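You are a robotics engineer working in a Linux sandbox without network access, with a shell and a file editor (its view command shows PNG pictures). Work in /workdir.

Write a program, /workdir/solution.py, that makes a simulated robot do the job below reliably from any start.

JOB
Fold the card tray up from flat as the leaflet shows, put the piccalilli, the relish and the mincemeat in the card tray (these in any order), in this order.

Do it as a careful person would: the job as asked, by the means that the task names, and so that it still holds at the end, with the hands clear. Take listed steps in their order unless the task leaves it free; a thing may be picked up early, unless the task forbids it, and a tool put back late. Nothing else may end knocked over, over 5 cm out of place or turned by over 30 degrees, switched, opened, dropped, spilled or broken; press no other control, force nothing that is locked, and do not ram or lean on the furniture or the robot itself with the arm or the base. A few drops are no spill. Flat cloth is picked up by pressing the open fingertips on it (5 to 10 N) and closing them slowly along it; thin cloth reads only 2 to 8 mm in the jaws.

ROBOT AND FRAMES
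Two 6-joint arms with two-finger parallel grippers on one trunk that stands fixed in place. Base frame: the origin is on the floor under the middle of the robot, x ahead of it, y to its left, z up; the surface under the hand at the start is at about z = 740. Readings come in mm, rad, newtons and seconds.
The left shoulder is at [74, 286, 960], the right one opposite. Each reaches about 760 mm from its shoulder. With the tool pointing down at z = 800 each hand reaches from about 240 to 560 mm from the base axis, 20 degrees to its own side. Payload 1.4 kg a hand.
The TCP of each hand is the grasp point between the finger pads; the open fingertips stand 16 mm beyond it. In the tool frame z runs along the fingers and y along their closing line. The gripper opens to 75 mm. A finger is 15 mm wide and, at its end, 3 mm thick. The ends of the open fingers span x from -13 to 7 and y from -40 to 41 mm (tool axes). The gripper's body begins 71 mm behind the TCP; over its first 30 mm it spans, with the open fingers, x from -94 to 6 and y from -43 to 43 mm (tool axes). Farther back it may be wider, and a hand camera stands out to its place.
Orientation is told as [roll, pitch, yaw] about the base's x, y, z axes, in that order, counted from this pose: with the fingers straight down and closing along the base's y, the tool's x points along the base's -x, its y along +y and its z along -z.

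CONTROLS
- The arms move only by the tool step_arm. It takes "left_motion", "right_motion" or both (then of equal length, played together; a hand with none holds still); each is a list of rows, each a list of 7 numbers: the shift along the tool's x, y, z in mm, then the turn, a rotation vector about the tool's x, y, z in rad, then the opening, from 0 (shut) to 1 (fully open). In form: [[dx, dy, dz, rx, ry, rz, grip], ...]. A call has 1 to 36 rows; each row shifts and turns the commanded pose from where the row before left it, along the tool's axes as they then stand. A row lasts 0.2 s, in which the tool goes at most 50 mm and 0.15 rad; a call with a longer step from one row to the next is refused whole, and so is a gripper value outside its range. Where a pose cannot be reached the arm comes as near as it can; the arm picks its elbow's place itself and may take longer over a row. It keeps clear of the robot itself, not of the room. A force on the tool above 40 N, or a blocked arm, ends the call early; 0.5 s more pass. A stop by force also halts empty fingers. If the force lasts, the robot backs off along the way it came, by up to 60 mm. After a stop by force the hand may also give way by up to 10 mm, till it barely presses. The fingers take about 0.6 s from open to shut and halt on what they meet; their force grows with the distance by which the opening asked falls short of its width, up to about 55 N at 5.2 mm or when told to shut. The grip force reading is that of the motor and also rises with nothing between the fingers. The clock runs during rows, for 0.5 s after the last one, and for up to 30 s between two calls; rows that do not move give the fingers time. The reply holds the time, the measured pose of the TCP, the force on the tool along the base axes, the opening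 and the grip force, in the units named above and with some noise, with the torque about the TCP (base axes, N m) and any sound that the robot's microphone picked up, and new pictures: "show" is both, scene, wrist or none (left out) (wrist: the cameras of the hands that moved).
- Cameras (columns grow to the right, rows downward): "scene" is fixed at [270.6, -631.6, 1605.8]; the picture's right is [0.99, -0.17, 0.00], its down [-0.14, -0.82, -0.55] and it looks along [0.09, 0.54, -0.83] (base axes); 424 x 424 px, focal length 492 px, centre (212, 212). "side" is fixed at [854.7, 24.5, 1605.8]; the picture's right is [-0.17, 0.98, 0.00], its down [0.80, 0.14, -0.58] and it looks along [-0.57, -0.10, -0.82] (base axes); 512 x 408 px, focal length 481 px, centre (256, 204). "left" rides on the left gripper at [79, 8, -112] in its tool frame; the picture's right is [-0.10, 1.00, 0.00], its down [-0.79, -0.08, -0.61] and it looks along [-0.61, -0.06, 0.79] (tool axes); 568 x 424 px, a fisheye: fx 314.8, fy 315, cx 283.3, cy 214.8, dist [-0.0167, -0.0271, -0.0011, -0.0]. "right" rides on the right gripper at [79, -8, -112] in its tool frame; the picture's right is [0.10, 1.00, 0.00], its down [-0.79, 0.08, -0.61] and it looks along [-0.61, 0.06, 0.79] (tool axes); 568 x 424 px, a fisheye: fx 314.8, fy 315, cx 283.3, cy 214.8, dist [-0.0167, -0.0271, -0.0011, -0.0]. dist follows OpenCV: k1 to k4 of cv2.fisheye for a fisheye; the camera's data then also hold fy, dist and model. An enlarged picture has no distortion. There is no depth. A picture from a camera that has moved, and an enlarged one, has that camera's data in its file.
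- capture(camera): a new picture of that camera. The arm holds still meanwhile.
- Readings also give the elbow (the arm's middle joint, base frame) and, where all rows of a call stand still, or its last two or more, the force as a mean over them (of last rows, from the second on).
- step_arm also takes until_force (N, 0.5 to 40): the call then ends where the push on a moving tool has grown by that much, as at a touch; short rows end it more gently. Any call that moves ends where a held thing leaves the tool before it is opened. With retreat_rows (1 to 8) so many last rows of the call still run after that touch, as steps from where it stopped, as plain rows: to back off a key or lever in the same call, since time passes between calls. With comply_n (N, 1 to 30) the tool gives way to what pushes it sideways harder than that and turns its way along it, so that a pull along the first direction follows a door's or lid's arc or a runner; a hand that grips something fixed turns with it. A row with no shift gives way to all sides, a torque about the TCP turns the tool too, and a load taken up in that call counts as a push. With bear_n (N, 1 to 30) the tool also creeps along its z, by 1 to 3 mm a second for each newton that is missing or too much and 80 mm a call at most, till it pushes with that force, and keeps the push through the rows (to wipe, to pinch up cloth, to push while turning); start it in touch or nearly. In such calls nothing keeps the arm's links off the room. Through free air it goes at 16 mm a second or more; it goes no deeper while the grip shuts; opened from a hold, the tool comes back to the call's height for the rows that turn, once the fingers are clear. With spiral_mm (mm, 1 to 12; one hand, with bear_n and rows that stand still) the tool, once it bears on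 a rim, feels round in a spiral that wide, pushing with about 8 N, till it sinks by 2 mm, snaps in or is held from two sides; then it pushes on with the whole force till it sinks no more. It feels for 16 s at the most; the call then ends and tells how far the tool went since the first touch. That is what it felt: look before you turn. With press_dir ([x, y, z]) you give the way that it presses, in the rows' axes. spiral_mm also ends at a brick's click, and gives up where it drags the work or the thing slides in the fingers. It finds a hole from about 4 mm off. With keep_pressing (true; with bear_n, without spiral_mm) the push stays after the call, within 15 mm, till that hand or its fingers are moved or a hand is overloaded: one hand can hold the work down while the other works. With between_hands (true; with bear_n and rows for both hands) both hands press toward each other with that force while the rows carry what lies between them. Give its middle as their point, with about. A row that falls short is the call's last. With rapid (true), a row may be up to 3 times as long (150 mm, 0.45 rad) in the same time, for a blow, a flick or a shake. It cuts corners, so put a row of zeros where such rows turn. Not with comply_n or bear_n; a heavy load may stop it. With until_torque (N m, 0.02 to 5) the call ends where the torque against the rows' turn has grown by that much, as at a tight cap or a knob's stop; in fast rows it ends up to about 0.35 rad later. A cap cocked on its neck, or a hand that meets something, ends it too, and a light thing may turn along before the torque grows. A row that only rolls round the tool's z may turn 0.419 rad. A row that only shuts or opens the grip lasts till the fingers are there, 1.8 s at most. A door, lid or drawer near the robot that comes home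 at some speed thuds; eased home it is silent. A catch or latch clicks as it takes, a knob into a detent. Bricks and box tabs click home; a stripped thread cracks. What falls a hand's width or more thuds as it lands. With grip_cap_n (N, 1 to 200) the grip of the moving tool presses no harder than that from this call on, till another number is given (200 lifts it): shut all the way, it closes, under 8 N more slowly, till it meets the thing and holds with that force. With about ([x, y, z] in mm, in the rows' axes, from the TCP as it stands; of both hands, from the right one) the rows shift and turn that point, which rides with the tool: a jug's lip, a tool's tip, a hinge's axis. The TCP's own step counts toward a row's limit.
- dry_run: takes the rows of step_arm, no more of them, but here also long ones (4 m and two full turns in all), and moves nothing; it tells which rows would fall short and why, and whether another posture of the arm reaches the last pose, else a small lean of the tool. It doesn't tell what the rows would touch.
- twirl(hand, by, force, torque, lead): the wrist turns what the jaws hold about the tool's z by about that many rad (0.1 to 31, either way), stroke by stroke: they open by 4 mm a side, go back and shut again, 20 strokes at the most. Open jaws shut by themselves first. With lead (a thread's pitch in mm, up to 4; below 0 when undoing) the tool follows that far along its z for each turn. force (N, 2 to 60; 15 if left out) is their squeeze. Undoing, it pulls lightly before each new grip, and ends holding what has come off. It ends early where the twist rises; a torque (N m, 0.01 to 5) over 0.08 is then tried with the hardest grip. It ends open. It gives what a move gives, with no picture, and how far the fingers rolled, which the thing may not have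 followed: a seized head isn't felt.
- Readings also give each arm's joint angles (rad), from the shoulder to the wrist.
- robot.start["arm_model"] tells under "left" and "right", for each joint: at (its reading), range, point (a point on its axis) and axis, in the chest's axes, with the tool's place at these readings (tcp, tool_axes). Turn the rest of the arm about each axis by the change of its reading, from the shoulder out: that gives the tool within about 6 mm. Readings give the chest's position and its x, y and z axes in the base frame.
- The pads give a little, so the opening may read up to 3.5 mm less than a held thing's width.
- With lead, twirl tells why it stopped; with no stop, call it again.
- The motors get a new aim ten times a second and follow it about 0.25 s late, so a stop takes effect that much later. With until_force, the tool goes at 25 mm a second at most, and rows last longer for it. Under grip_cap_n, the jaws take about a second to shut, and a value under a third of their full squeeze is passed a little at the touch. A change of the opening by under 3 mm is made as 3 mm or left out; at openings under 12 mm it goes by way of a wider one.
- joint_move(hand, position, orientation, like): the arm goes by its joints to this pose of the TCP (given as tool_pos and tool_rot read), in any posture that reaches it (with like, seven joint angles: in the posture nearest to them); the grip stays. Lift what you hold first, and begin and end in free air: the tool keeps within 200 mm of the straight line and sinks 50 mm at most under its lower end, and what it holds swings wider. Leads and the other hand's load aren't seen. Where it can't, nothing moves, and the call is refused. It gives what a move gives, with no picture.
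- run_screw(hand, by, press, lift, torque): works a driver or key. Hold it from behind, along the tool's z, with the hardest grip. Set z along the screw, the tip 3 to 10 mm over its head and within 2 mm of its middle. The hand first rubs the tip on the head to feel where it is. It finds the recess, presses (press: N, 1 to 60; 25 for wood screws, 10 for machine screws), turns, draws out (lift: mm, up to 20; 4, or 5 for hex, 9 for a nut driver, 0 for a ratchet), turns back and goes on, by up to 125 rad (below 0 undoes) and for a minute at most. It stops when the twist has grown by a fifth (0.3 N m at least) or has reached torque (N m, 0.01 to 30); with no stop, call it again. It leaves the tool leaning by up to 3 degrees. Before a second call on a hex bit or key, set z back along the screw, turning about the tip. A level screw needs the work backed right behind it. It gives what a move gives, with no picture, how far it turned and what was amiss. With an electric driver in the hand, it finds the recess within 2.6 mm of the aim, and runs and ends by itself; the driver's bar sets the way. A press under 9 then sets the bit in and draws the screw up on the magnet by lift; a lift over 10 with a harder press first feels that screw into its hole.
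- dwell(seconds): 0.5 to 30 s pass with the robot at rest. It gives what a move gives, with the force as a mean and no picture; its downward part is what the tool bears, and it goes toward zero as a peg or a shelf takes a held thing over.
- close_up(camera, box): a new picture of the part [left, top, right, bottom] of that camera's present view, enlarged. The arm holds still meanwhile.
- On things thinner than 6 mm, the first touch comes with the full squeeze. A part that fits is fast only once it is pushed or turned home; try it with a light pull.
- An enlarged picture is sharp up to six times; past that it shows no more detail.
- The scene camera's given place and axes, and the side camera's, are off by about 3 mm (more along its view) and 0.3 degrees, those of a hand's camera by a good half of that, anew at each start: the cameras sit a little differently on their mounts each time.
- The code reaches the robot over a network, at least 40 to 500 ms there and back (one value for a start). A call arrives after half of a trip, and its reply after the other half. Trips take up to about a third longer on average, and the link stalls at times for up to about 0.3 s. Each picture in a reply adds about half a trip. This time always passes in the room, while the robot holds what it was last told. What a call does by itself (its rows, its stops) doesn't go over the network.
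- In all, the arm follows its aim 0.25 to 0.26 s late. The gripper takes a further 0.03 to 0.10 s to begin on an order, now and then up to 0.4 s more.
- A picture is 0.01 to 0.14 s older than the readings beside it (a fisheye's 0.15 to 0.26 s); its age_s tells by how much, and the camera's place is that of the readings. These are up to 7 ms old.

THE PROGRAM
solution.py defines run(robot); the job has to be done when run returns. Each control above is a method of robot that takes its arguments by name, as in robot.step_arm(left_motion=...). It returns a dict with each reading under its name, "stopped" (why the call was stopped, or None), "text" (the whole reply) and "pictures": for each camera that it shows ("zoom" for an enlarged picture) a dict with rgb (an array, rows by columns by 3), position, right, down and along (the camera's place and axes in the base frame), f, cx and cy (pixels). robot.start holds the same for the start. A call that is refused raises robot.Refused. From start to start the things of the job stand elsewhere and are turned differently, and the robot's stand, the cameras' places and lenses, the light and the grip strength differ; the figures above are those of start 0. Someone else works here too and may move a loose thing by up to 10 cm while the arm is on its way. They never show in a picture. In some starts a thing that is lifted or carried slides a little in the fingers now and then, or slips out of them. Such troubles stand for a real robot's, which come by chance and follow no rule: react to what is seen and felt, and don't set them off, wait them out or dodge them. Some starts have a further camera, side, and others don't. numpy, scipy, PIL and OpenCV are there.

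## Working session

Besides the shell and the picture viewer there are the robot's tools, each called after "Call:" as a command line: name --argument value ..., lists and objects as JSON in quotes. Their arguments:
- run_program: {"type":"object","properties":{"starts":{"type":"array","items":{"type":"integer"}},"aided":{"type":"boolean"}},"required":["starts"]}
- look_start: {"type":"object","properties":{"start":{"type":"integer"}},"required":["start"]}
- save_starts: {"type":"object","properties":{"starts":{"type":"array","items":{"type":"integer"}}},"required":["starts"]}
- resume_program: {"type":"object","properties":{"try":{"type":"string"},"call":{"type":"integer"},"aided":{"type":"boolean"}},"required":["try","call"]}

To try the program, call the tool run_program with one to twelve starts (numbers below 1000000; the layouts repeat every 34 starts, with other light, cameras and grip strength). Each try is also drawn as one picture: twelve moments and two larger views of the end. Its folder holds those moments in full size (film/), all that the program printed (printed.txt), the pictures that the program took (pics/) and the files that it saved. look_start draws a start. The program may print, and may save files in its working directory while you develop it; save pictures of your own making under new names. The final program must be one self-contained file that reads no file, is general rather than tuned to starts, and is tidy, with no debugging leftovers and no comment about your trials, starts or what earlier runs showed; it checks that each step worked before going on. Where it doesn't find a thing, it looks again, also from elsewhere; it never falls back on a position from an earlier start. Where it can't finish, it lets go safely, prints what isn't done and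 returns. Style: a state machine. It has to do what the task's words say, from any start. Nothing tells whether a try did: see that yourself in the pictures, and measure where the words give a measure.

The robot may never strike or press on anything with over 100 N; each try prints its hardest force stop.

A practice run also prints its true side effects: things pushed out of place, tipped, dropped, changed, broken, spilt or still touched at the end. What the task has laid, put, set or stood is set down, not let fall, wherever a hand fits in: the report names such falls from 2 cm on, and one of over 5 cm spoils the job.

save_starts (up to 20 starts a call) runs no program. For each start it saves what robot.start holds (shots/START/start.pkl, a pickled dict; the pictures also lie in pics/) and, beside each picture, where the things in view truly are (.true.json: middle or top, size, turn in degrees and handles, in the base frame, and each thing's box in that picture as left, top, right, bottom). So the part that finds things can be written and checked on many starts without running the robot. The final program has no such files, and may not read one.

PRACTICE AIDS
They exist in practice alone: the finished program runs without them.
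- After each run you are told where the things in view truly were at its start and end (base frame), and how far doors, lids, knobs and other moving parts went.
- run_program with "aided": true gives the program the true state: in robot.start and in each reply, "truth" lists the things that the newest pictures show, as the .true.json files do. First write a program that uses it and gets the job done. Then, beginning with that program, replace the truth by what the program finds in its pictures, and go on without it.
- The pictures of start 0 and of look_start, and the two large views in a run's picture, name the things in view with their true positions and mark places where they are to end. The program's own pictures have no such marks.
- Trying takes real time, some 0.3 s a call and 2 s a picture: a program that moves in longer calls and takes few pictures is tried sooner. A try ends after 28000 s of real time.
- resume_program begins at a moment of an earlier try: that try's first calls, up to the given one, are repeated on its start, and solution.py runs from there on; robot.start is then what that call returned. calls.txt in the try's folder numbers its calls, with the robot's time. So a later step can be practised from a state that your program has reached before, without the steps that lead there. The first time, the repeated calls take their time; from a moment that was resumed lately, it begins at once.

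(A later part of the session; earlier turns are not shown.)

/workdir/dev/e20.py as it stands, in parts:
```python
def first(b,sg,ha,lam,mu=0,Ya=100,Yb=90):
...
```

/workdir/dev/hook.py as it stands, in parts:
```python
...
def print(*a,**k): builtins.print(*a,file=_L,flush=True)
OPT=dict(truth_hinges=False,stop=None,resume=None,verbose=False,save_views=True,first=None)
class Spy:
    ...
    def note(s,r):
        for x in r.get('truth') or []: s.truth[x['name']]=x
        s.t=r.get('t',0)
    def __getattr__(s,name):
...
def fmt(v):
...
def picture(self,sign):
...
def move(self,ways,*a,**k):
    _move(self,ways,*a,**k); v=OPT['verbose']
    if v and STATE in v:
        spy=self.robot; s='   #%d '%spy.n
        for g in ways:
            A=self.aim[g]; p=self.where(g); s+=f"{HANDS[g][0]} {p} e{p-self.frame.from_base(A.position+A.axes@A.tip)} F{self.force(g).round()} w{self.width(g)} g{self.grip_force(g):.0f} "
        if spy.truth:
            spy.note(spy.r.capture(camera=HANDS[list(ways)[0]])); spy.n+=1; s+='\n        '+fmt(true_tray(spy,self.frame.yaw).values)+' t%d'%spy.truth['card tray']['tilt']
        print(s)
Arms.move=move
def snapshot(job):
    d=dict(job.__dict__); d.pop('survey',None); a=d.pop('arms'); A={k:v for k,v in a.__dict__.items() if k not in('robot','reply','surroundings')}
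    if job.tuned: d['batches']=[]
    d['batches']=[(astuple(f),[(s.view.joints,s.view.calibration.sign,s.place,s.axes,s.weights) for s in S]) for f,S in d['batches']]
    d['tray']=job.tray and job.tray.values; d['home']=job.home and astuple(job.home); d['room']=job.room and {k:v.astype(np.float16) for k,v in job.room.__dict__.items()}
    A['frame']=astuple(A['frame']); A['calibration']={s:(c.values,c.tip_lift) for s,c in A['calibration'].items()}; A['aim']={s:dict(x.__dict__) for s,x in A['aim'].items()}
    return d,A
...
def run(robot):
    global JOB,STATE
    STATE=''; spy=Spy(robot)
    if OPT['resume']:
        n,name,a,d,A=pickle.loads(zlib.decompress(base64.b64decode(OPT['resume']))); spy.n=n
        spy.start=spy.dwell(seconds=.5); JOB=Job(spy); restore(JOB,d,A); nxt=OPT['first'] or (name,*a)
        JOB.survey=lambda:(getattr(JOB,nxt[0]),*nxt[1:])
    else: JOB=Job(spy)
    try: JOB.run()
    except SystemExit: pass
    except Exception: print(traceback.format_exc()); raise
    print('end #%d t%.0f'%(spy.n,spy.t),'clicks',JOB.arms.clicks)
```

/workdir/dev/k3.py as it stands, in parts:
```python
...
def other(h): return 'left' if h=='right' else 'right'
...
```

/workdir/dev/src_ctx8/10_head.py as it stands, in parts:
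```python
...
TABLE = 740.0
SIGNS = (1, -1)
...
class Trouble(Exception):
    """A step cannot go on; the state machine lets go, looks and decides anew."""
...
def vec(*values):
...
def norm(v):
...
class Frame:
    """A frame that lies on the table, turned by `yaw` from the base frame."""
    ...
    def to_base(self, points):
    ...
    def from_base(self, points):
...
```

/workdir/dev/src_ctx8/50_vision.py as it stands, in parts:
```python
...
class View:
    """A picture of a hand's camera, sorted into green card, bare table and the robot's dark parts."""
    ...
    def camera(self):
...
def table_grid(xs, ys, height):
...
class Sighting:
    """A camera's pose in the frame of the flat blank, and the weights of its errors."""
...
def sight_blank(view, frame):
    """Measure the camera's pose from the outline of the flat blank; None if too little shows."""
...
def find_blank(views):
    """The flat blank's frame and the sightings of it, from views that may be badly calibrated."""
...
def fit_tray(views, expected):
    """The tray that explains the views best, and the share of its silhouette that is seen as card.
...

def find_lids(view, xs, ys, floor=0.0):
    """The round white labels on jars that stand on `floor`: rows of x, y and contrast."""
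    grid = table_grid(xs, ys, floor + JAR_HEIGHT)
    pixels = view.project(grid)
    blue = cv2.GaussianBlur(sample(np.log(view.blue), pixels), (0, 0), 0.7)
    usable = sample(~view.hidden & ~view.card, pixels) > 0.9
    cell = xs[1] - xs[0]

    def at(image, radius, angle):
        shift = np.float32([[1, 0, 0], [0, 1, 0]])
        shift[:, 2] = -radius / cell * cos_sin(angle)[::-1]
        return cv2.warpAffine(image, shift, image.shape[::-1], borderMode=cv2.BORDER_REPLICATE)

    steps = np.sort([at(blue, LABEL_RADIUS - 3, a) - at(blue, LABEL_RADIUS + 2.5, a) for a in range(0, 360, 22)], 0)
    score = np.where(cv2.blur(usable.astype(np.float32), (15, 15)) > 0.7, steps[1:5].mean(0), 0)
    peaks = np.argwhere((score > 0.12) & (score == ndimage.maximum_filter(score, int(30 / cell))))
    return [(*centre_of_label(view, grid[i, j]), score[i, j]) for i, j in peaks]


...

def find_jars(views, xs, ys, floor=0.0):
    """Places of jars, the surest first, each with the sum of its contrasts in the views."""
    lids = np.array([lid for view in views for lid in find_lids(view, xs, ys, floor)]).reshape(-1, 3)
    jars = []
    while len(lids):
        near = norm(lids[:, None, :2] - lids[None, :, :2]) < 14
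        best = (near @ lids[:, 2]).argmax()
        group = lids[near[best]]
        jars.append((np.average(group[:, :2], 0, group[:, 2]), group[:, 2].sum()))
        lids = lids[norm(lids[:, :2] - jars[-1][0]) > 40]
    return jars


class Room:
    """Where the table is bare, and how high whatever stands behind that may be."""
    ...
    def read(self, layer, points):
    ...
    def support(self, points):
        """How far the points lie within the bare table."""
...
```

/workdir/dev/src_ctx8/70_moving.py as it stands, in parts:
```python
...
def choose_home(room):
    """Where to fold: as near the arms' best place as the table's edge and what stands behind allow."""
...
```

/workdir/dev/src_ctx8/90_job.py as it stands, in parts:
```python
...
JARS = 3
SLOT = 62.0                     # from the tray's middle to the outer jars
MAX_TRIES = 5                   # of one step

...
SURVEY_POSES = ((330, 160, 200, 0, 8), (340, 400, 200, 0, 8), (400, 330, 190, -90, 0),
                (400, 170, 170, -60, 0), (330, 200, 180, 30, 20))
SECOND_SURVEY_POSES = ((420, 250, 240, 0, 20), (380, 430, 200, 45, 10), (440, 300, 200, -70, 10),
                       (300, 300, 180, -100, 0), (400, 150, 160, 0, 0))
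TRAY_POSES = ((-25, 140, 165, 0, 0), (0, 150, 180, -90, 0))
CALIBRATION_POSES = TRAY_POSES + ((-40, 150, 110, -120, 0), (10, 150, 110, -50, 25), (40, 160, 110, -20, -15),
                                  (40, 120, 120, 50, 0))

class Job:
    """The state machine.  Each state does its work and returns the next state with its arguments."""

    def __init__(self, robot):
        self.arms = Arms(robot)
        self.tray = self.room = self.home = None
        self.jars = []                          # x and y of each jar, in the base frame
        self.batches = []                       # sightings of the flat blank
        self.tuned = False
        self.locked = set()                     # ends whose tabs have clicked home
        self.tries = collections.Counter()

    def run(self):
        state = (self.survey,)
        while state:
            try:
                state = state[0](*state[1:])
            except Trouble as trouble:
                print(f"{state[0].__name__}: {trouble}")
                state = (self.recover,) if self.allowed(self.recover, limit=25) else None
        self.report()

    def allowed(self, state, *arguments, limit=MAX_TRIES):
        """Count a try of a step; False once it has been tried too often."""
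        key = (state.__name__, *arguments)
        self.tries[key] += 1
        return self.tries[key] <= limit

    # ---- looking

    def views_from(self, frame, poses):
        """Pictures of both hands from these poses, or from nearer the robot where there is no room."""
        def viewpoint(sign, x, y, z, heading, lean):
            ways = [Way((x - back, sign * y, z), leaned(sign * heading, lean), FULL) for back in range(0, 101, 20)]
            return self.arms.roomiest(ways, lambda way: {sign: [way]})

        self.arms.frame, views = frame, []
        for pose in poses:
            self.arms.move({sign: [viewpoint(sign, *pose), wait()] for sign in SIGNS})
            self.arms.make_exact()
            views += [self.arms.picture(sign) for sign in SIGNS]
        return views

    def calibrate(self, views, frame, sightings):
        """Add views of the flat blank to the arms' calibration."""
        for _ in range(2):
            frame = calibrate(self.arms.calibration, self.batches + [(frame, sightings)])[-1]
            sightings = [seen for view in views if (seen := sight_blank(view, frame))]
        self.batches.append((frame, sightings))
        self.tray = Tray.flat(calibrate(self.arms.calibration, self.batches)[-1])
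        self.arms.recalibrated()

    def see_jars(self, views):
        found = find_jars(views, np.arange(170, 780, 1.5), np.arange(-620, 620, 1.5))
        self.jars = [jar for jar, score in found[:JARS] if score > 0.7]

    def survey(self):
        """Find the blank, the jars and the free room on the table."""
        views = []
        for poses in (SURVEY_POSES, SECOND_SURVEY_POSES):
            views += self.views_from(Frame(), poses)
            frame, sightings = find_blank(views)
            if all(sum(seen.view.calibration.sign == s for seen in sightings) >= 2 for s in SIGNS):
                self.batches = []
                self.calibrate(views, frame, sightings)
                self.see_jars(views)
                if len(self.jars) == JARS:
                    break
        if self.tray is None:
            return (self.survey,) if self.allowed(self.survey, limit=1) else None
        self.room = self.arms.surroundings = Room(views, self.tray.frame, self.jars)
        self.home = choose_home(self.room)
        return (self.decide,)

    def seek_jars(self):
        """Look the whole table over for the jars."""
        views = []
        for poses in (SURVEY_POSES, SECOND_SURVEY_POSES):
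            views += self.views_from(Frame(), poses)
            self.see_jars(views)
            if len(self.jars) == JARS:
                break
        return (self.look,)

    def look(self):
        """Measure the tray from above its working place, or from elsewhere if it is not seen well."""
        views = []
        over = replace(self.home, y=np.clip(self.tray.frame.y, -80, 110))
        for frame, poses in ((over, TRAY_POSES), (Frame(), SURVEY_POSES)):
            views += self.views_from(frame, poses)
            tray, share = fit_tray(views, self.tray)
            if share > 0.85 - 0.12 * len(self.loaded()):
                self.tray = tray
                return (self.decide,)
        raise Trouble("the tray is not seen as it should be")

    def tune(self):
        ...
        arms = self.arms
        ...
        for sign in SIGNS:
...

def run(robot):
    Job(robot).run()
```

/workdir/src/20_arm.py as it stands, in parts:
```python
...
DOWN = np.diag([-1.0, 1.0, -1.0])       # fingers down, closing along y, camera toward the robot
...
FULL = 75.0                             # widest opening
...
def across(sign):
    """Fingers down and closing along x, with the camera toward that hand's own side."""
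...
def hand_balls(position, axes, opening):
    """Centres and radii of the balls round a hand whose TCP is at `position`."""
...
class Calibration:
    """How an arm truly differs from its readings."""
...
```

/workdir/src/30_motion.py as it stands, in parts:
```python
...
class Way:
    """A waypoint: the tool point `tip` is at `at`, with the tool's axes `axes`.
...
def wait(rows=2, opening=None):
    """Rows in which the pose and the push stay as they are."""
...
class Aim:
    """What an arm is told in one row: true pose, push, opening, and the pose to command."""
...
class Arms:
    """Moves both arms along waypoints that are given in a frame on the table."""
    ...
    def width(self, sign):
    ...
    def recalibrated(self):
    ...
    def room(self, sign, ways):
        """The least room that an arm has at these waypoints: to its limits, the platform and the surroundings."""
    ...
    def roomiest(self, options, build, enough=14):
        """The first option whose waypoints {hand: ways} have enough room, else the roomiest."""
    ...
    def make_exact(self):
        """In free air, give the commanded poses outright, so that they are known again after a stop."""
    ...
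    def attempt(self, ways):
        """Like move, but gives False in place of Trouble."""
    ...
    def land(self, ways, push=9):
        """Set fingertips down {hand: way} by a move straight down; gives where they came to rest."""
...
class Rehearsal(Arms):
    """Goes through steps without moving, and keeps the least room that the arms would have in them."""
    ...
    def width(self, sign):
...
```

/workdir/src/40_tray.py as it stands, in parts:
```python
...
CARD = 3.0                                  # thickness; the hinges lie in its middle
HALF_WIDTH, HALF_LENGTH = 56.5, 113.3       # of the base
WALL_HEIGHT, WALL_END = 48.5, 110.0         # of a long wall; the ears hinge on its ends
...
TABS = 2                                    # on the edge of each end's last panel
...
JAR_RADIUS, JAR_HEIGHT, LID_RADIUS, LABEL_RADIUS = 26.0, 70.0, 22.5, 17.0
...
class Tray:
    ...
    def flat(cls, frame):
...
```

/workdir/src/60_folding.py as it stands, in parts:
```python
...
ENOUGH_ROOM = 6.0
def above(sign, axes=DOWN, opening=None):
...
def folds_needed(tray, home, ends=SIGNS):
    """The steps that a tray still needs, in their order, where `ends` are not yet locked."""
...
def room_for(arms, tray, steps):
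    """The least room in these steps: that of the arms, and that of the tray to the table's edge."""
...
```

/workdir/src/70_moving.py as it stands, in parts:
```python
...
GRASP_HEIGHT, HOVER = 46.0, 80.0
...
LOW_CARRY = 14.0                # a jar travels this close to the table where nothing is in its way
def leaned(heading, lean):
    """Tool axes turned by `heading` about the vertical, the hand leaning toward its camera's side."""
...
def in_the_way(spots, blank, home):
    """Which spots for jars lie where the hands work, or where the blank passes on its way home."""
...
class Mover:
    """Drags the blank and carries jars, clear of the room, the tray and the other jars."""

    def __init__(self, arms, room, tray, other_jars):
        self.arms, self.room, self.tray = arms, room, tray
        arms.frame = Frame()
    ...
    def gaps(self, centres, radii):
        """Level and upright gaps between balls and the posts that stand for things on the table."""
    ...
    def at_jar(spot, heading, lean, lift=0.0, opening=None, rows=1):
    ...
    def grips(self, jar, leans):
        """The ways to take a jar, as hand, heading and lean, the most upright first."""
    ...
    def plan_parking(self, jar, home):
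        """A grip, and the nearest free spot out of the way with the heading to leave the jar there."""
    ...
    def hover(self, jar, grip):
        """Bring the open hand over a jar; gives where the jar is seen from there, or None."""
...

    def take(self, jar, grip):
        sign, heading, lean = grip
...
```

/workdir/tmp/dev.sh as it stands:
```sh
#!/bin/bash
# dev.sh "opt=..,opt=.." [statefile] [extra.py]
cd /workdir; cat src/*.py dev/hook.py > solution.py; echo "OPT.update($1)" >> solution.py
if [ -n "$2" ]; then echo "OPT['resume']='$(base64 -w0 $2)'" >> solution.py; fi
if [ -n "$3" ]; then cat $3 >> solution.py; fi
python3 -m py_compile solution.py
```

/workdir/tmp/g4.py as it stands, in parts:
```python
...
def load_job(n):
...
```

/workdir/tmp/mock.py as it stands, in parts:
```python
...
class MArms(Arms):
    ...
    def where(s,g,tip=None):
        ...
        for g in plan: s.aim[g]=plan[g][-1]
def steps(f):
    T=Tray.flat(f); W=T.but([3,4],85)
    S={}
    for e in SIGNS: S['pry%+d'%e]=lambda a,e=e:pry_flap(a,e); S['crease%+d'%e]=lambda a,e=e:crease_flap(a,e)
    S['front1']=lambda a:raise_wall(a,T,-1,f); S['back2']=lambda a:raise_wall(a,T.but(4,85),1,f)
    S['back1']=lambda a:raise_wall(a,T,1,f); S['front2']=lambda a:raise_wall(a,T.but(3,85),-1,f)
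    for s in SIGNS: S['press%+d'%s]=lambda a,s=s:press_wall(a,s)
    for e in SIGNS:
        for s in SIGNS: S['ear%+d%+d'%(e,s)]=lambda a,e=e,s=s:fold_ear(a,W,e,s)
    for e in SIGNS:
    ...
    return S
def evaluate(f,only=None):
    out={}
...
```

```bash
cd /workdir; python3 - <<'E'
s=open('src/70_moving.py').read()
a=s.index('    def take(self, jar, grip):')
s=s[:a]+'''    def holds_jar(self, sign):
        return abs(self.arms.width(sign) - 2 * JAR_RADIUS) < 6 and self.arms.aim[sign].opening == 0

    def take(self, jar, grip):
        sign, heading, lean = grip
        self.arms.move({sign: [self.at_jar(jar, heading, lean, 45, rows=2), self.at_jar(jar, heading, lean, rows=4),
                               wait(1), wait(4, 40), wait(2, 0)]})
        if not self.holds_jar(sign):
            raise Trouble("the hand did not get the jar")

    def carry(self, grip, start, goal, goal_heading, last_lift=LOW_CARRY):
        """Carry the held jar along a straight line, rising only over what stands there."""
        sign, heading, lean = grip
        parts = np.linspace(0, 1, int(max(norm(goal - start) / 25, abs(goal_heading - heading) / 6)) + 2)
        stations = [(start + (goal - start) * part, heading + (goal_heading - heading) * part) for part in parts]
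        lifts = []
        for spot, turn in stations:
            centres, radii = hand_balls(vec(*spot, TABLE + GRASP_HEIGHT), leaned(turn, lean), 2 * JAR_RADIUS)
            level, upright = self.gaps(np.vstack([centres, (*spot, TABLE + JAR_RADIUS)]), np.r_[radii, JAR_RADIUS])
            lifts.append(max(LOW_CARRY, 18 - upright[level < 22].min(initial=np.inf)))
        lifts[-1] = max(lifts[-1], last_lift)
        lifts = ndimage.maximum_filter1d(lifts, 3, mode="nearest")
        ways = []
        for (spot, turn), before, after in zip(stations, np.r_[0, lifts], lifts):
            ways.append(self.at_jar(spot, turn, lean, after, rows=3 if abs(after - before) > 5 else 1))
        self.arms.move({sign: ways + [wait(1)]}, carrying=True)
        if not self.holds_jar(sign):
            raise Trouble("the jar has slipped from the hand")

    def set_down(self, grip, spot, heading, floor=0.0):
        """Lower the jar till the hand stays behind its command, then open and rise."""
        arms, (sign, _, lean) = self.arms, grip
        for lift in floor + vec(26, 19, 12, 5, -2, -7):
            if lift < arms.where(sign)[2] - GRASP_HEIGHT:
                arms.move({sign: [self.at_jar(spot, heading, lean, lift, rows=3), wait(1)]}, carrying=True)
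                if arms.where(sign)[2] - GRASP_HEIGHT > lift + 3.5:
                    break
        rest = arms.where(sign)[2] - GRASP_HEIGHT
        arms.move({sign: [self.at_jar(spot, heading, lean, rest), wait(4, 68), wait(1),
                          self.at_jar(spot, heading, lean, HOVER + 20, rows=5)]})

    def put_back(self, grip, spot):
        """Stand the held jar where it was taken from."""
        sign, heading, lean = grip
        here = self.arms.where(sign)
        self.arms.move({sign: [Way((*here[:2], GRASP_HEIGHT + HOVER + 15), rows=4, tip=np.zeros(3)),
                               self.at_jar(spot, heading, lean, HOVER + 15)]}, carrying=True)
        self.set_down(grip, spot, heading)
'''
s=s.replace('''    def __init__(self, arms, room, tray, other_jars):
        self.arms, self.room, self.tray = arms, room, tray''','''    def __init__(self, arms, tray, other_jars):
        self.arms, self.room, self.tray = arms, arms.surroundings, tray''')
open('src/70_moving.py','w').write(s)

s=open('src/90_job.py').read()
a=s.index('class Job:')
s=s[:a]+'''class Job:
    """The state machine.  Each state does its work and returns the next state with its arguments."""

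    def __init__(self, robot):
        self.arms = Arms(robot)
        self.tray = self.home = None
        self.jars = []                          # x and y of each jar, in the base frame
        self.jars_in_doubt = False
        self.held = None                        # number and grip of the jar in a hand
        self.batches = []                       # sightings of the flat blank
        self.tuned = False
        self.clicks = collections.Counter()     # heard at each end
        self.locked = set()                     # ends whose tabs are home
        self.tries = collections.Counter()

    def run(self):
        state = (self.survey,)
        while state:
            try:
                state = state[0](*state[1:])
            except Trouble as trouble:
                print(f"{state[0].__name__}: {trouble}")
                state = (self.recover,) if self.allowed(self.recover, limit=20) else None
        self.report()

    def allowed(self, *step, limit=MAX_TRIES):
        """Count a try of a step; False once it has been tried too often."""
        self.tries[step] += 1
        return self.tries[step] <= limit

    # ---- looking

    def views_from(self, frame, poses):
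        """Pictures of both hands from these poses, or from nearer the robot where there is no room."""
        def viewpoint(sign, x, y, z, heading, lean):
            ways = [Way((x - back, sign * y, z), leaned(sign * heading, lean), FULL) for back in range(0, 101, 20)]
            return self.arms.roomiest(ways, lambda way: {sign: [way]})

        self.arms.frame, views = frame, []
        for pose in poses:
            self.arms.move({sign: [viewpoint(sign, *pose), wait()] for sign in SIGNS})
            self.arms.make_exact()
            views += [self.arms.picture(sign) for sign in SIGNS]
        return views

    def calibrate(self, views, frame, sightings):
        """Add views of the flat blank to the arms' calibration."""
        for _ in range(2):
            frame = calibrate(self.arms.calibration, self.batches + [(frame, sightings)])[-1]
            sightings = [seen for view in views if (seen := sight_blank(view, frame))]
        self.batches.append((frame, sightings))
        self.tray = self.tray.at(calibrate(self.arms.calibration, self.batches)[-1])
        self.arms.recalibrated()

    def see_jars(self, views):
        self.jars = find_jars(views, np.arange(170, 780, 1.5), np.arange(-620, 620, 1.5))[:JARS]

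    def check_jars(self, views):
        """Measure the jars in the tray anew; doubt the rest if one shows in the way or is gone from the tray."""
        x, y = self.home.x, self.home.y
        seen = find_jars(views, np.arange(x - 200, x + 200, 1.5), np.arange(y - 420, y + 420, 1.5))
        missing = set(self.loaded())
        for jar in seen:
            number = next((k for k, known in enumerate(self.jars) if norm(jar - known) < 22), None)
            if number in missing:
                missing.remove(number)
                self.jars[number] = jar
            elif number is None and in_the_way(jar, self.tray.frame, self.home)[0]:
                self.jars_in_doubt |= self.arms.surroundings.support(jar)[0] > 0
        self.jars_in_doubt |= bool(missing)

    def survey(self):
        """Find the blank, the jars and the free room on the table."""
        views = []
        for poses in (SURVEY_POSES, SECOND_SURVEY_POSES):
            views += self.views_from(Frame(), poses)
            frame, sightings = find_blank(views)
            if all(sum(seen.view.calibration.sign == s for seen in sightings) >= 2 for s in SIGNS):
                self.tray, self.batches = Tray.flat(frame), []
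                self.calibrate(views, frame, sightings)
                self.see_jars(views)
                if len(self.jars) == JARS:
                    break
        if self.tray is None:
            return (self.survey,) if self.allowed(self.survey, limit=1) else None
        self.arms.surroundings = Room(views, self.tray.frame, self.jars)
        self.home = choose_home(self.arms)
        return (self.decide,)

    def seek_jars(self):
        """Look the whole table over for the jars."""
        views = []
        for poses in (SURVEY_POSES, SECOND_SURVEY_POSES):
            views += self.views_from(Frame(), poses)
            self.see_jars(views)
            if len(self.jars) == JARS:
                break
        self.jars_in_doubt = False
        return (self.look,)

    def look(self):
        """Measure the tray from above its working place, or from elsewhere if it is not seen well."""
        views = []
        over = replace(self.home, y=np.clip(self.tray.frame.y, -80, 110))
        for frame, poses in ((over, TRAY_POSES), (Frame(), SURVEY_POSES)):
            views += self.views_from(frame, poses)
            tray, share = fit_tray(views, self.tray)
            if share > 0.85 - 0.12 * (JARS if self.jars_in_doubt and self.locked else len(self.loaded())):
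                self.tray = tray
                self.check_jars(views)
                return (self.decide,)
        raise Trouble("the tray is not seen as it should be")

    def tune(self):
        """Calibrate the arms where they will fold, and feel for the height of the fingertips."""
        views = self.views_from(self.home, CALIBRATION_POSES)
        frame = fit_tray(views[:4], self.tray)[0].frame
        self.calibrate(views, frame, [seen for view in views if (seen := sight_blank(view, frame))])
        arms = self.arms
        arms.frame = self.tray.frame
        arms.move({s: [Way((-10, s * 140, 110), DOWN, 0)] for s in SIGNS})
        landed = arms.land({s: Way((-10, s * 140, CARD - 3), DOWN, 0) for s in SIGNS})
        arms.move({s: [Way(landed[s], rows=3, force=(0, 0, -18)), wait()] for s in SIGNS})
        errors = {s: CARD - arms.where(s)[2] for s in SIGNS}
        arms.move({s: [Way(rows=2), Way(landed[s] + vec(0, 0, 110)), above(s)] for s in SIGNS})
        for sign in SIGNS:
            arms.calibration[sign].tip_lift += errors[sign]
        arms.recalibrated()
        self.tuned = True
        return (self.decide,)

    # ---- deciding

    def place(self, number):
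        """Where a jar stands in the tray's frame."""
        return self.tray.frame.from_base((*self.jars[number], TABLE))[:2]

    def loaded(self):
        """The numbers of the jars that stand in the tray."""
        inside = vec(HALF_WIDTH - 15, HALF_LENGTH - 20)
        return [k for k in range(len(self.jars)) if self.locked and (abs(self.place(k)) < inside).all()]

    def loose(self):
        """The numbers of the jars that are not in the tray, the nearest to it first."""
        return sorted(set(range(len(self.jars))) - set(self.loaded()), key=lambda k: norm(self.place(k)))

    def is_astray(self, fold):
        """Whether the tray has to go to its working place before this step."""
        frame = self.tray.frame
        off = max(norm(frame.origin - self.home.origin) / 30, abs(frame.yaw - self.home.yaw) / 6)
        if not 0.25 < off < 1:
            return off >= 1
        here, there = (room_for(self.arms, tray, [fold]) for tray in (self.tray, self.tray.at(self.home)))
        return here < min(ENOUGH_ROOM, there - 5)

    def next_fold(self):
        """The next step of folding with its arguments, or None.  Two tries at pressing a wall are enough."""
        needed = folds_needed(self.tray, self.home, [end for end in SIGNS if end not in self.locked])
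        return next((fold for fold in needed if fold[0] is not press_wall or self.tries[(self.fold, *fold)] < 2), None)

    def next_step(self):
        if (self.jars_in_doubt or len(self.jars) < JARS) and self.tries[self.seek_jars,] < (8 if self.jars_in_doubt else 2):
            return (self.seek_jars,)
        if len(self.locked) == 2:
            return (self.load, self.loose()[0]) if self.loose() else None
        for number in self.loose():
            if in_the_way(self.jars[number], self.tray.frame, self.home)[0]:
                return self.park, number
        fold = self.next_fold()
        if self.is_astray(fold):
            return (self.fold, shift_tray, self.home) if max(map(self.tray.wall, SIGNS)) > 55 else (self.drag,)
        return (self.fold, *fold) if self.tuned else (self.tune,)

    def decide(self):
        step = self.next_step()
        return step if step and self.allowed(*step) else (self.finish,)

    # ---- folding

    def drag(self):
        Mover(self.arms, self.tray, self.jars).drag(self.home)
        self.tray = self.tray.at(self.home)
        return (self.look,)

    def fold(self, step, *arguments):
        self.arms.frame, clicks = self.tray.frame, self.arms.clicks
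        try:
            self.tray = step(self.arms, self.tray, *arguments)
        finally:
            if step in (roll_end, press_end):
                self.clicks[arguments[0]] += self.arms.clicks - clicks
        if step is press_end and self.clicks[arguments[0]] * self.tries[(self.fold, step, *arguments)] >= TABS:
            self.locked.add(arguments[0])
        return (self.look,)

    # ---- jars

    def mover_for(self, number):
        return Mover(self.arms, self.tray, self.jars[:number] + self.jars[number + 1:])

    def pick_up(self, mover, number, grip):
        """Take a jar; False if it is not where it was.  The jars are in doubt till it stands again."""
        sign, self.jars_in_doubt = grip[0], True
        self.arms.frame = self.home
        self.arms.move({sign: [Way((0, sign * 220, 160))], -sign: [Way((0, -sign * 300, 180), across(-sign), FULL)]})
        self.arms.frame = Frame()
        seen = mover.hover(self.jars[number], grip)
        if seen is None or norm(seen - self.jars[number]) > 25:
            return False
        self.jars[number] = seen
        mover.take(seen, grip)
        self.held = number, grip
        return True

    def put_down(self, mover, spot, heading, floor=0.0):
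        number, grip = self.held
        mover.set_down(grip, spot, heading, floor)
        self.jars[number], self.held, self.jars_in_doubt = spot, None, False

    def park(self, number):
        """Stand a jar aside, where a hand can later take it from straight above."""
        mover = self.mover_for(number)
        grip, spot, heading = mover.plan_parking(self.jars[number], self.home)
        if not self.pick_up(mover, number, grip):
            return (self.decide,)
        mover.carry(grip, self.jars[number], spot, heading)
        self.put_down(mover, spot, heading)
        return (self.decide,) if any(in_the_way(self.jars, self.tray.frame, self.home)) else (self.look,)

    def free_slot(self, sign):
        """Where along the tray the next jar goes: the ends first, then between the two."""
        taken = [self.place(number)[1] for number in self.loaded()]
        for y in (-sign * SLOT, sign * SLOT):
            if all(abs(y - other) > 2 * JAR_RADIUS + 4 for other in taken):
                return y
        return np.mean(taken)

    def load(self, number):
        mover = self.mover_for(number)
        grip = next(mover.grips(self.jars[number], (0, 12)), None)
        if grip is None:
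            return self.park, number
        if not self.pick_up(mover, number, grip):
            return (self.decide,)
        frame, sign = self.tray.frame, grip[0]
        spot, heading = frame.to_base((0, self.free_slot(sign), 0))[:2], frame.yaw - 90 * sign
        mover.carry(grip, self.jars[number], spot, heading, WALL_HEIGHT + 20)
        now = fit_tray([self.arms.picture(-sign)], self.tray)[0].frame
        if norm(now.origin - frame.origin) > 18:
            raise Trouble("the tray has been moved")
        self.put_down(mover, spot, heading, CARD)
        return (self.look,)

    # ---- ending

    def let_go(self):
        """Stop pushing, open the hands a little and draw them back and up, one after the other."""
        arms = self.arms
        arms.frame = Frame()
        for sign in SIGNS:
            arms.attempt({sign: [Way(rows=2), wait(3, min(FULL, arms.width(sign) + 22))]})
        for sign in sorted(SIGNS, key=lambda s: -arms.where(s)[2]):
            here, axes = arms.where(sign), arms.aim[sign].axes
            if here[2] < 130:
                backs = [here - reach * axes[:, 2] for reach in (55, 25, 0)]
                any(arms.attempt({sign: [Way(back, rows=3), Way((*back[:2], top))]})
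                    for top in (140, 90) for back in backs)

    def recover(self):
        if self.held:
            (number, grip), self.held = self.held, None
            mover = self.mover_for(number)
            if mover.holds_jar(grip[0]):
                mover.put_back(grip, self.jars[number])
        self.let_go()
        return (self.look if self.home else self.survey,)

    def finish(self):
        self.arms.frame = self.home
        self.arms.attempt({s: [Way((0, s * 260, 200), opening=FULL)] for s in SIGNS})
        return None

    def report(self):
        undone = []
        if self.tray is None:
            undone.append("the blank was not found")
        elif len(self.locked) < 2:
            undone.append("the tray is not folded and locked")
        if len(self.loaded()) < JARS:
            undone.append(f"{JARS - len(self.loaded())} of the jars are not in the tray")
        print("Not done: " + "; ".join(undone) if undone else "Done: the tray is folded and holds the three jars.")


def run(robot):
    Job(robot).run()
'''
s=s.replace("MAX_TRIES = 5 ","MAX_TRIES = 8 ")
open('src/90_job.py','w').write(s)
s=open('src/50_vision.py').read()
s=s.replace('''def find_jars(views, xs, ys, floor=0.0):
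    """Places of jars, the surest first, each with the sum of its contrasts in the views."""
    lids = np.array([lid for view in views for lid in find_lids(view, xs, ys, floor)]).reshape(-1, 3)''','''def find_jars(views, xs, ys):
    """Places of jars, the surest first."""
    lids = np.array([lid for view in views for lid in find_lids(view, xs, ys)]).reshape(-1, 3)''')
s=s.replace('''        jars.append((np.average(group[:, :2], 0, group[:, 2]), group[:, 2].sum()))
        lids = lids[norm(lids[:, :2] - jars[-1][0]) > 40]
''','''        if group[:, 2].sum() < 0.7:
            break
        jars.append(np.average(group[:, :2], 0, group[:, 2]))
        lids = lids[norm(lids[:, :2] - jars[-1]) > 40]
''')
s=s.replace('''def find_lids(view, xs, ys, floor=0.0):
    """The round white labels on jars that stand on `floor`: rows of x, y and contrast."""
    grid = table_grid(xs, ys, floor + JAR_HEIGHT)''','''def find_lids(view, xs, ys):
    """The round white labels on standing jars: rows of x, y and contrast."""
    grid = table_grid(xs, ys, JAR_HEIGHT + 1)''')
open('src/50_vision.py','w').write(s)

s=open('dev/hook.py').read()
a=s.index('def snapshot'); b=s.index('def run(robot)')
s=s[:a]+'''def enc(x):
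    if isinstance(x,Frame): return ('F',astuple(x))
    return ('N',x.__name__,hasattr(x,'__self__')) if callable(x) else x
def dec(job,x):
    if isinstance(x,tuple) and x and x[0]=='F': return Frame(*x[1])
    if isinstance(x,tuple) and x and x[0]=='N': return getattr(job,x[1]) if x[2] else globals()[x[1]]
    return x
def snapshot(job):
    d=dict(job.__dict__); d.pop('survey',None); a=d.pop('arms'); A={k:v for k,v in a.__dict__.items() if k not in('robot','reply','surroundings')}
    if job.tuned: d['batches']=[]
    d['batches']=[(astuple(f),[(s.view.joints,s.view.calibration.sign,s.place,s.axes,s.weights) for s in S]) for f,S in d['batches']]
    d['tray']=job.tray and job.tray.values; d['home']=job.home and astuple(job.home); d['room']={k:v.astype(np.float16) for k,v in a.surroundings.__dict__.items()}
    d['tries']={tuple(map(enc,k)):v for k,v in job.tries.items()}
    A['frame']=astuple(A['frame']); A['calibration']={s:(c.values,c.tip_lift) for s,c in A['calibration'].items()}; A['aim']={s:dict(x.__dict__) for s,x in A['aim'].items()}
    return d,A
def restore(job,d,A):
    a=job.arms; a.__dict__.update(A); a.frame=Frame(*A['frame']); a.calibration={s:Calibration(s,*c) for s,c in A['calibration'].items()}; a.aim={s:Aim(**x) for s,x in A['aim'].items()}
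    job.__dict__.update(d); job.tray=Tray(d['tray']); job.home=Frame(*d['home']); room=Room.__new__(Room); room.__dict__.update({k:v.astype(float) for k,v in d['room'].items()}); del job.room
    a.surroundings=room; job.tries=collections.Counter({tuple(dec(job,x) for x in k):v for k,v in d['tries'].items()})
    def view(q,s): v=View.__new__(View); v.joints=q; v.calibration=a.calibration[s]; return v
    job.batches=[(Frame(*f),[Sighting(view(q,s),*r) for q,s,*r in S]) for f,S in d['batches']]
def jars_text(job):
    T=job.arms.robot.truth; s=str(np.array(job.jars).round().astype(int).tolist()).replace(' ','')
    return s+' true '+' '.join('%d,%d,%d'%(*T[n]['centre'][:2],T[n]['centre'][2]-775)+(' TILT%d'%T[n]['tilt'] if T[n]['tilt']>2 else '') for n in('piccalilli','relish','mincemeat') if n in T) if T else s
def wrap(name):
    f=getattr(Job,name)
    def g(self,*a):
        global STATE
        spy=self.arms.robot; label=(a[0].__name__,*[x for x in a[1:] if not isinstance(x,Frame)]) if name=='fold' else (name,*a); STATE=label[0]
        if name not in('decide','look'):
            print('@%d t%.0f'%(spy.n,spy.t),*label)
            if self.home: open('state%03d.pkl'%spy.n,'wb').write(zlib.compress(pickle.dumps((spy.n,name,tuple(map(enc,a)),*snapshot(self)))))
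            if name=='recover' and OPT.get('no_recover'): return None
            SEEN[label]+=1
            if label[0] in OPT.get('once',()) and SEEN[label]>1: return None
            if SEEN[label]>OPT.get('most',9) and name not in('recover','seek_jars'): return None
            if OPT['stop'] and label[:len(OPT['stop'])]==OPT['stop']: return None
        r=f(self,*a)
        if name=='survey' and self.home: print('   blank',fmt(self.tray.values)[:16],'home',astuple(self.home),'jars',jars_text(self))
        if name=='seek_jars' or name=='look' and self.loaded(): print('   jars',jars_text(self))
        if name=='tune':
            C=self.arms.calibration; fr,S=self.batches[-1]
            print('   res',np.array([norm(s.view.camera()[0]+200*s.view.camera()[1][:,2]-self.tray.frame.to_base(s.place+200*s.axes[:,2])) for s in S]).max().round(1),len(S),'lift',np.array([C[s].tip_lift for s in SIGNS]))
        return r
    g.__name__=name; setattr(Job,name,g)
SEEN=collections.Counter()
for _n in 'survey seek_jars look tune decide drag fold park load recover finish stand_up'.split():
    if hasattr(Job,_n): wrap(_n)
'''+s[b:]
s=s.replace("nxt=OPT['first'] or (name,*a)","nxt=OPT['first'] or (name,*[dec(JOB,x) for x in a])")
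s=s.replace("s.t=r.get('t',0)","s.t=r.get('t',s.t if hasattr(s,'t') else 0)")
s=s.replace("""        if spy.truth:
            spy.note(spy.r.capture""","""        if spy.truth and OPT.get('peek',True):
            spy.note(spy.r.capture""")
open('dev/hook.py','w').write(s)
s=open('tmp/mock.py').read()
a=s.index('def steps(f):'); b=s.index('def evaluate')
s=s[:a]+'''def steps(f):
    T=Tray.flat(f); S={}
    class Null(MArms):
        def move(s,ways,carrying=False): pass
    for fn,*args in list(folds_needed(T,f))+[(shift_tray,f)]:
        S[fn.__name__[:8]+''.join('%+d'%x for x in args if isinstance(x,int))]=lambda a,fn=fn,T=T,args=args:fn(a,T,*args)
        n=Null(); n.frame=f; T=fn(n,T,*args)
    return S
'''+s[b:]
open('tmp/mock.py','w').write(s)
E
cd tmp; cat > g6.py <<'E'
from g4 import *
for n in (5,16,19,21,26,30,33,11):
    job=load_job(n); job.arms.surroundings=job.room; t=time.time(); h=choose_home(job.arms); B=Tray.flat(h); t=time.time()-t
    o={}; T=B
    for st in folds_needed(B,h):
        r=room_for(job.arms,T,[st]); T=st[0](Rehearsal(job.arms,h),T,*st[1:])
        if r<14: o[st[0].__name__+''.join('%+d'%x for x in st[1:] if isinstance(x,int))]=round(r)
    print(n,h,'%.1fs'%t,o)
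E
python3 g6.py
```

```text
5 Frame(x=392, y=-10, yaw=-11) 0.5s {'pry_flap+1': 6, 'crease_flap+1': 6, 'pry_flap-1': 6, 'crease_flap-1': 6, 'raise_wall-1': 6, 'press_wall-1': 6, 'raise_wall+1': 6, 'press_wall+1': 6, 'fold_ear+1+1': 6, 'fold_ear+1-1': 6, 'fold_ear-1+1': 6, 'fold_ear-1-1': 6, 'lift_end+1': 6, 'roll_end+1': 6, 'press_end+1': 6, 'lift_end-1': 6, 'roll_end-1': 6, 'press_end-1': 6}
16 Frame(x=392, y=-10, yaw=-11) 0.5s {'pry_flap+1': 10, 'crease_flap+1': 10, 'pry_flap-1': 10, 'crease_flap-1': 10, 'raise_wall-1': 10, 'press_wall-1': 10, 'raise_wall+1': 10, 'press_wall+1': 10, 'fold_ear+1+1': 10, 'fold_ear+1-1': 10, 'fold_ear-1+1': 10, 'fold_ear-1-1': 10, 'lift_end+1': 10, 'roll_end+1': 10, 'press_end+1': 10, 'lift_end-1': 10, 'roll_end-1': 10, 'press_end-1': 10}
19 Frame(x=356, y=-80, yaw=-8) 34.1s {'crease_flap+1': 5, 'raise_wall+1': 8}
21 Frame(x=392, y=-10, yaw=-11) 0.4s {}
26 Frame(x=392, y=-10, yaw=-11) 0.4s {}
30 Frame(x=392, y=-10, yaw=-11) 0.4s {'pry_flap+1': 6, 'crease_flap+1': 6, 'pry_flap-1': 6, 'crease_flap-1': 6, 'raise_wall-1': 6, 'press_wall-1': 6, 'raise_wall+1': 6, 'press_wall+1': 6, 'fold_ear+1+1': 6, 'fold_ear+1-1': 6, 'fold_ear-1+1': 6, 'fold_ear-1-1': 6, 'lift_end+1': 6, 'roll_end+1': 6, 'press_end+1': 6, 'lift_end-1': 6, 'roll_end-1': 6, 'press_end-1': 6}
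33 Frame(x=392, y=-10, yaw=-11) 0.4s {}
11 Frame(x=392, y=-10, yaw=-11) 0.4s {}
```

```bash
cd /workdir; tmp/dev.sh "verbose=('press_wall','roll_end','press_end','load'),most=3"
```

```text
(no output)
```

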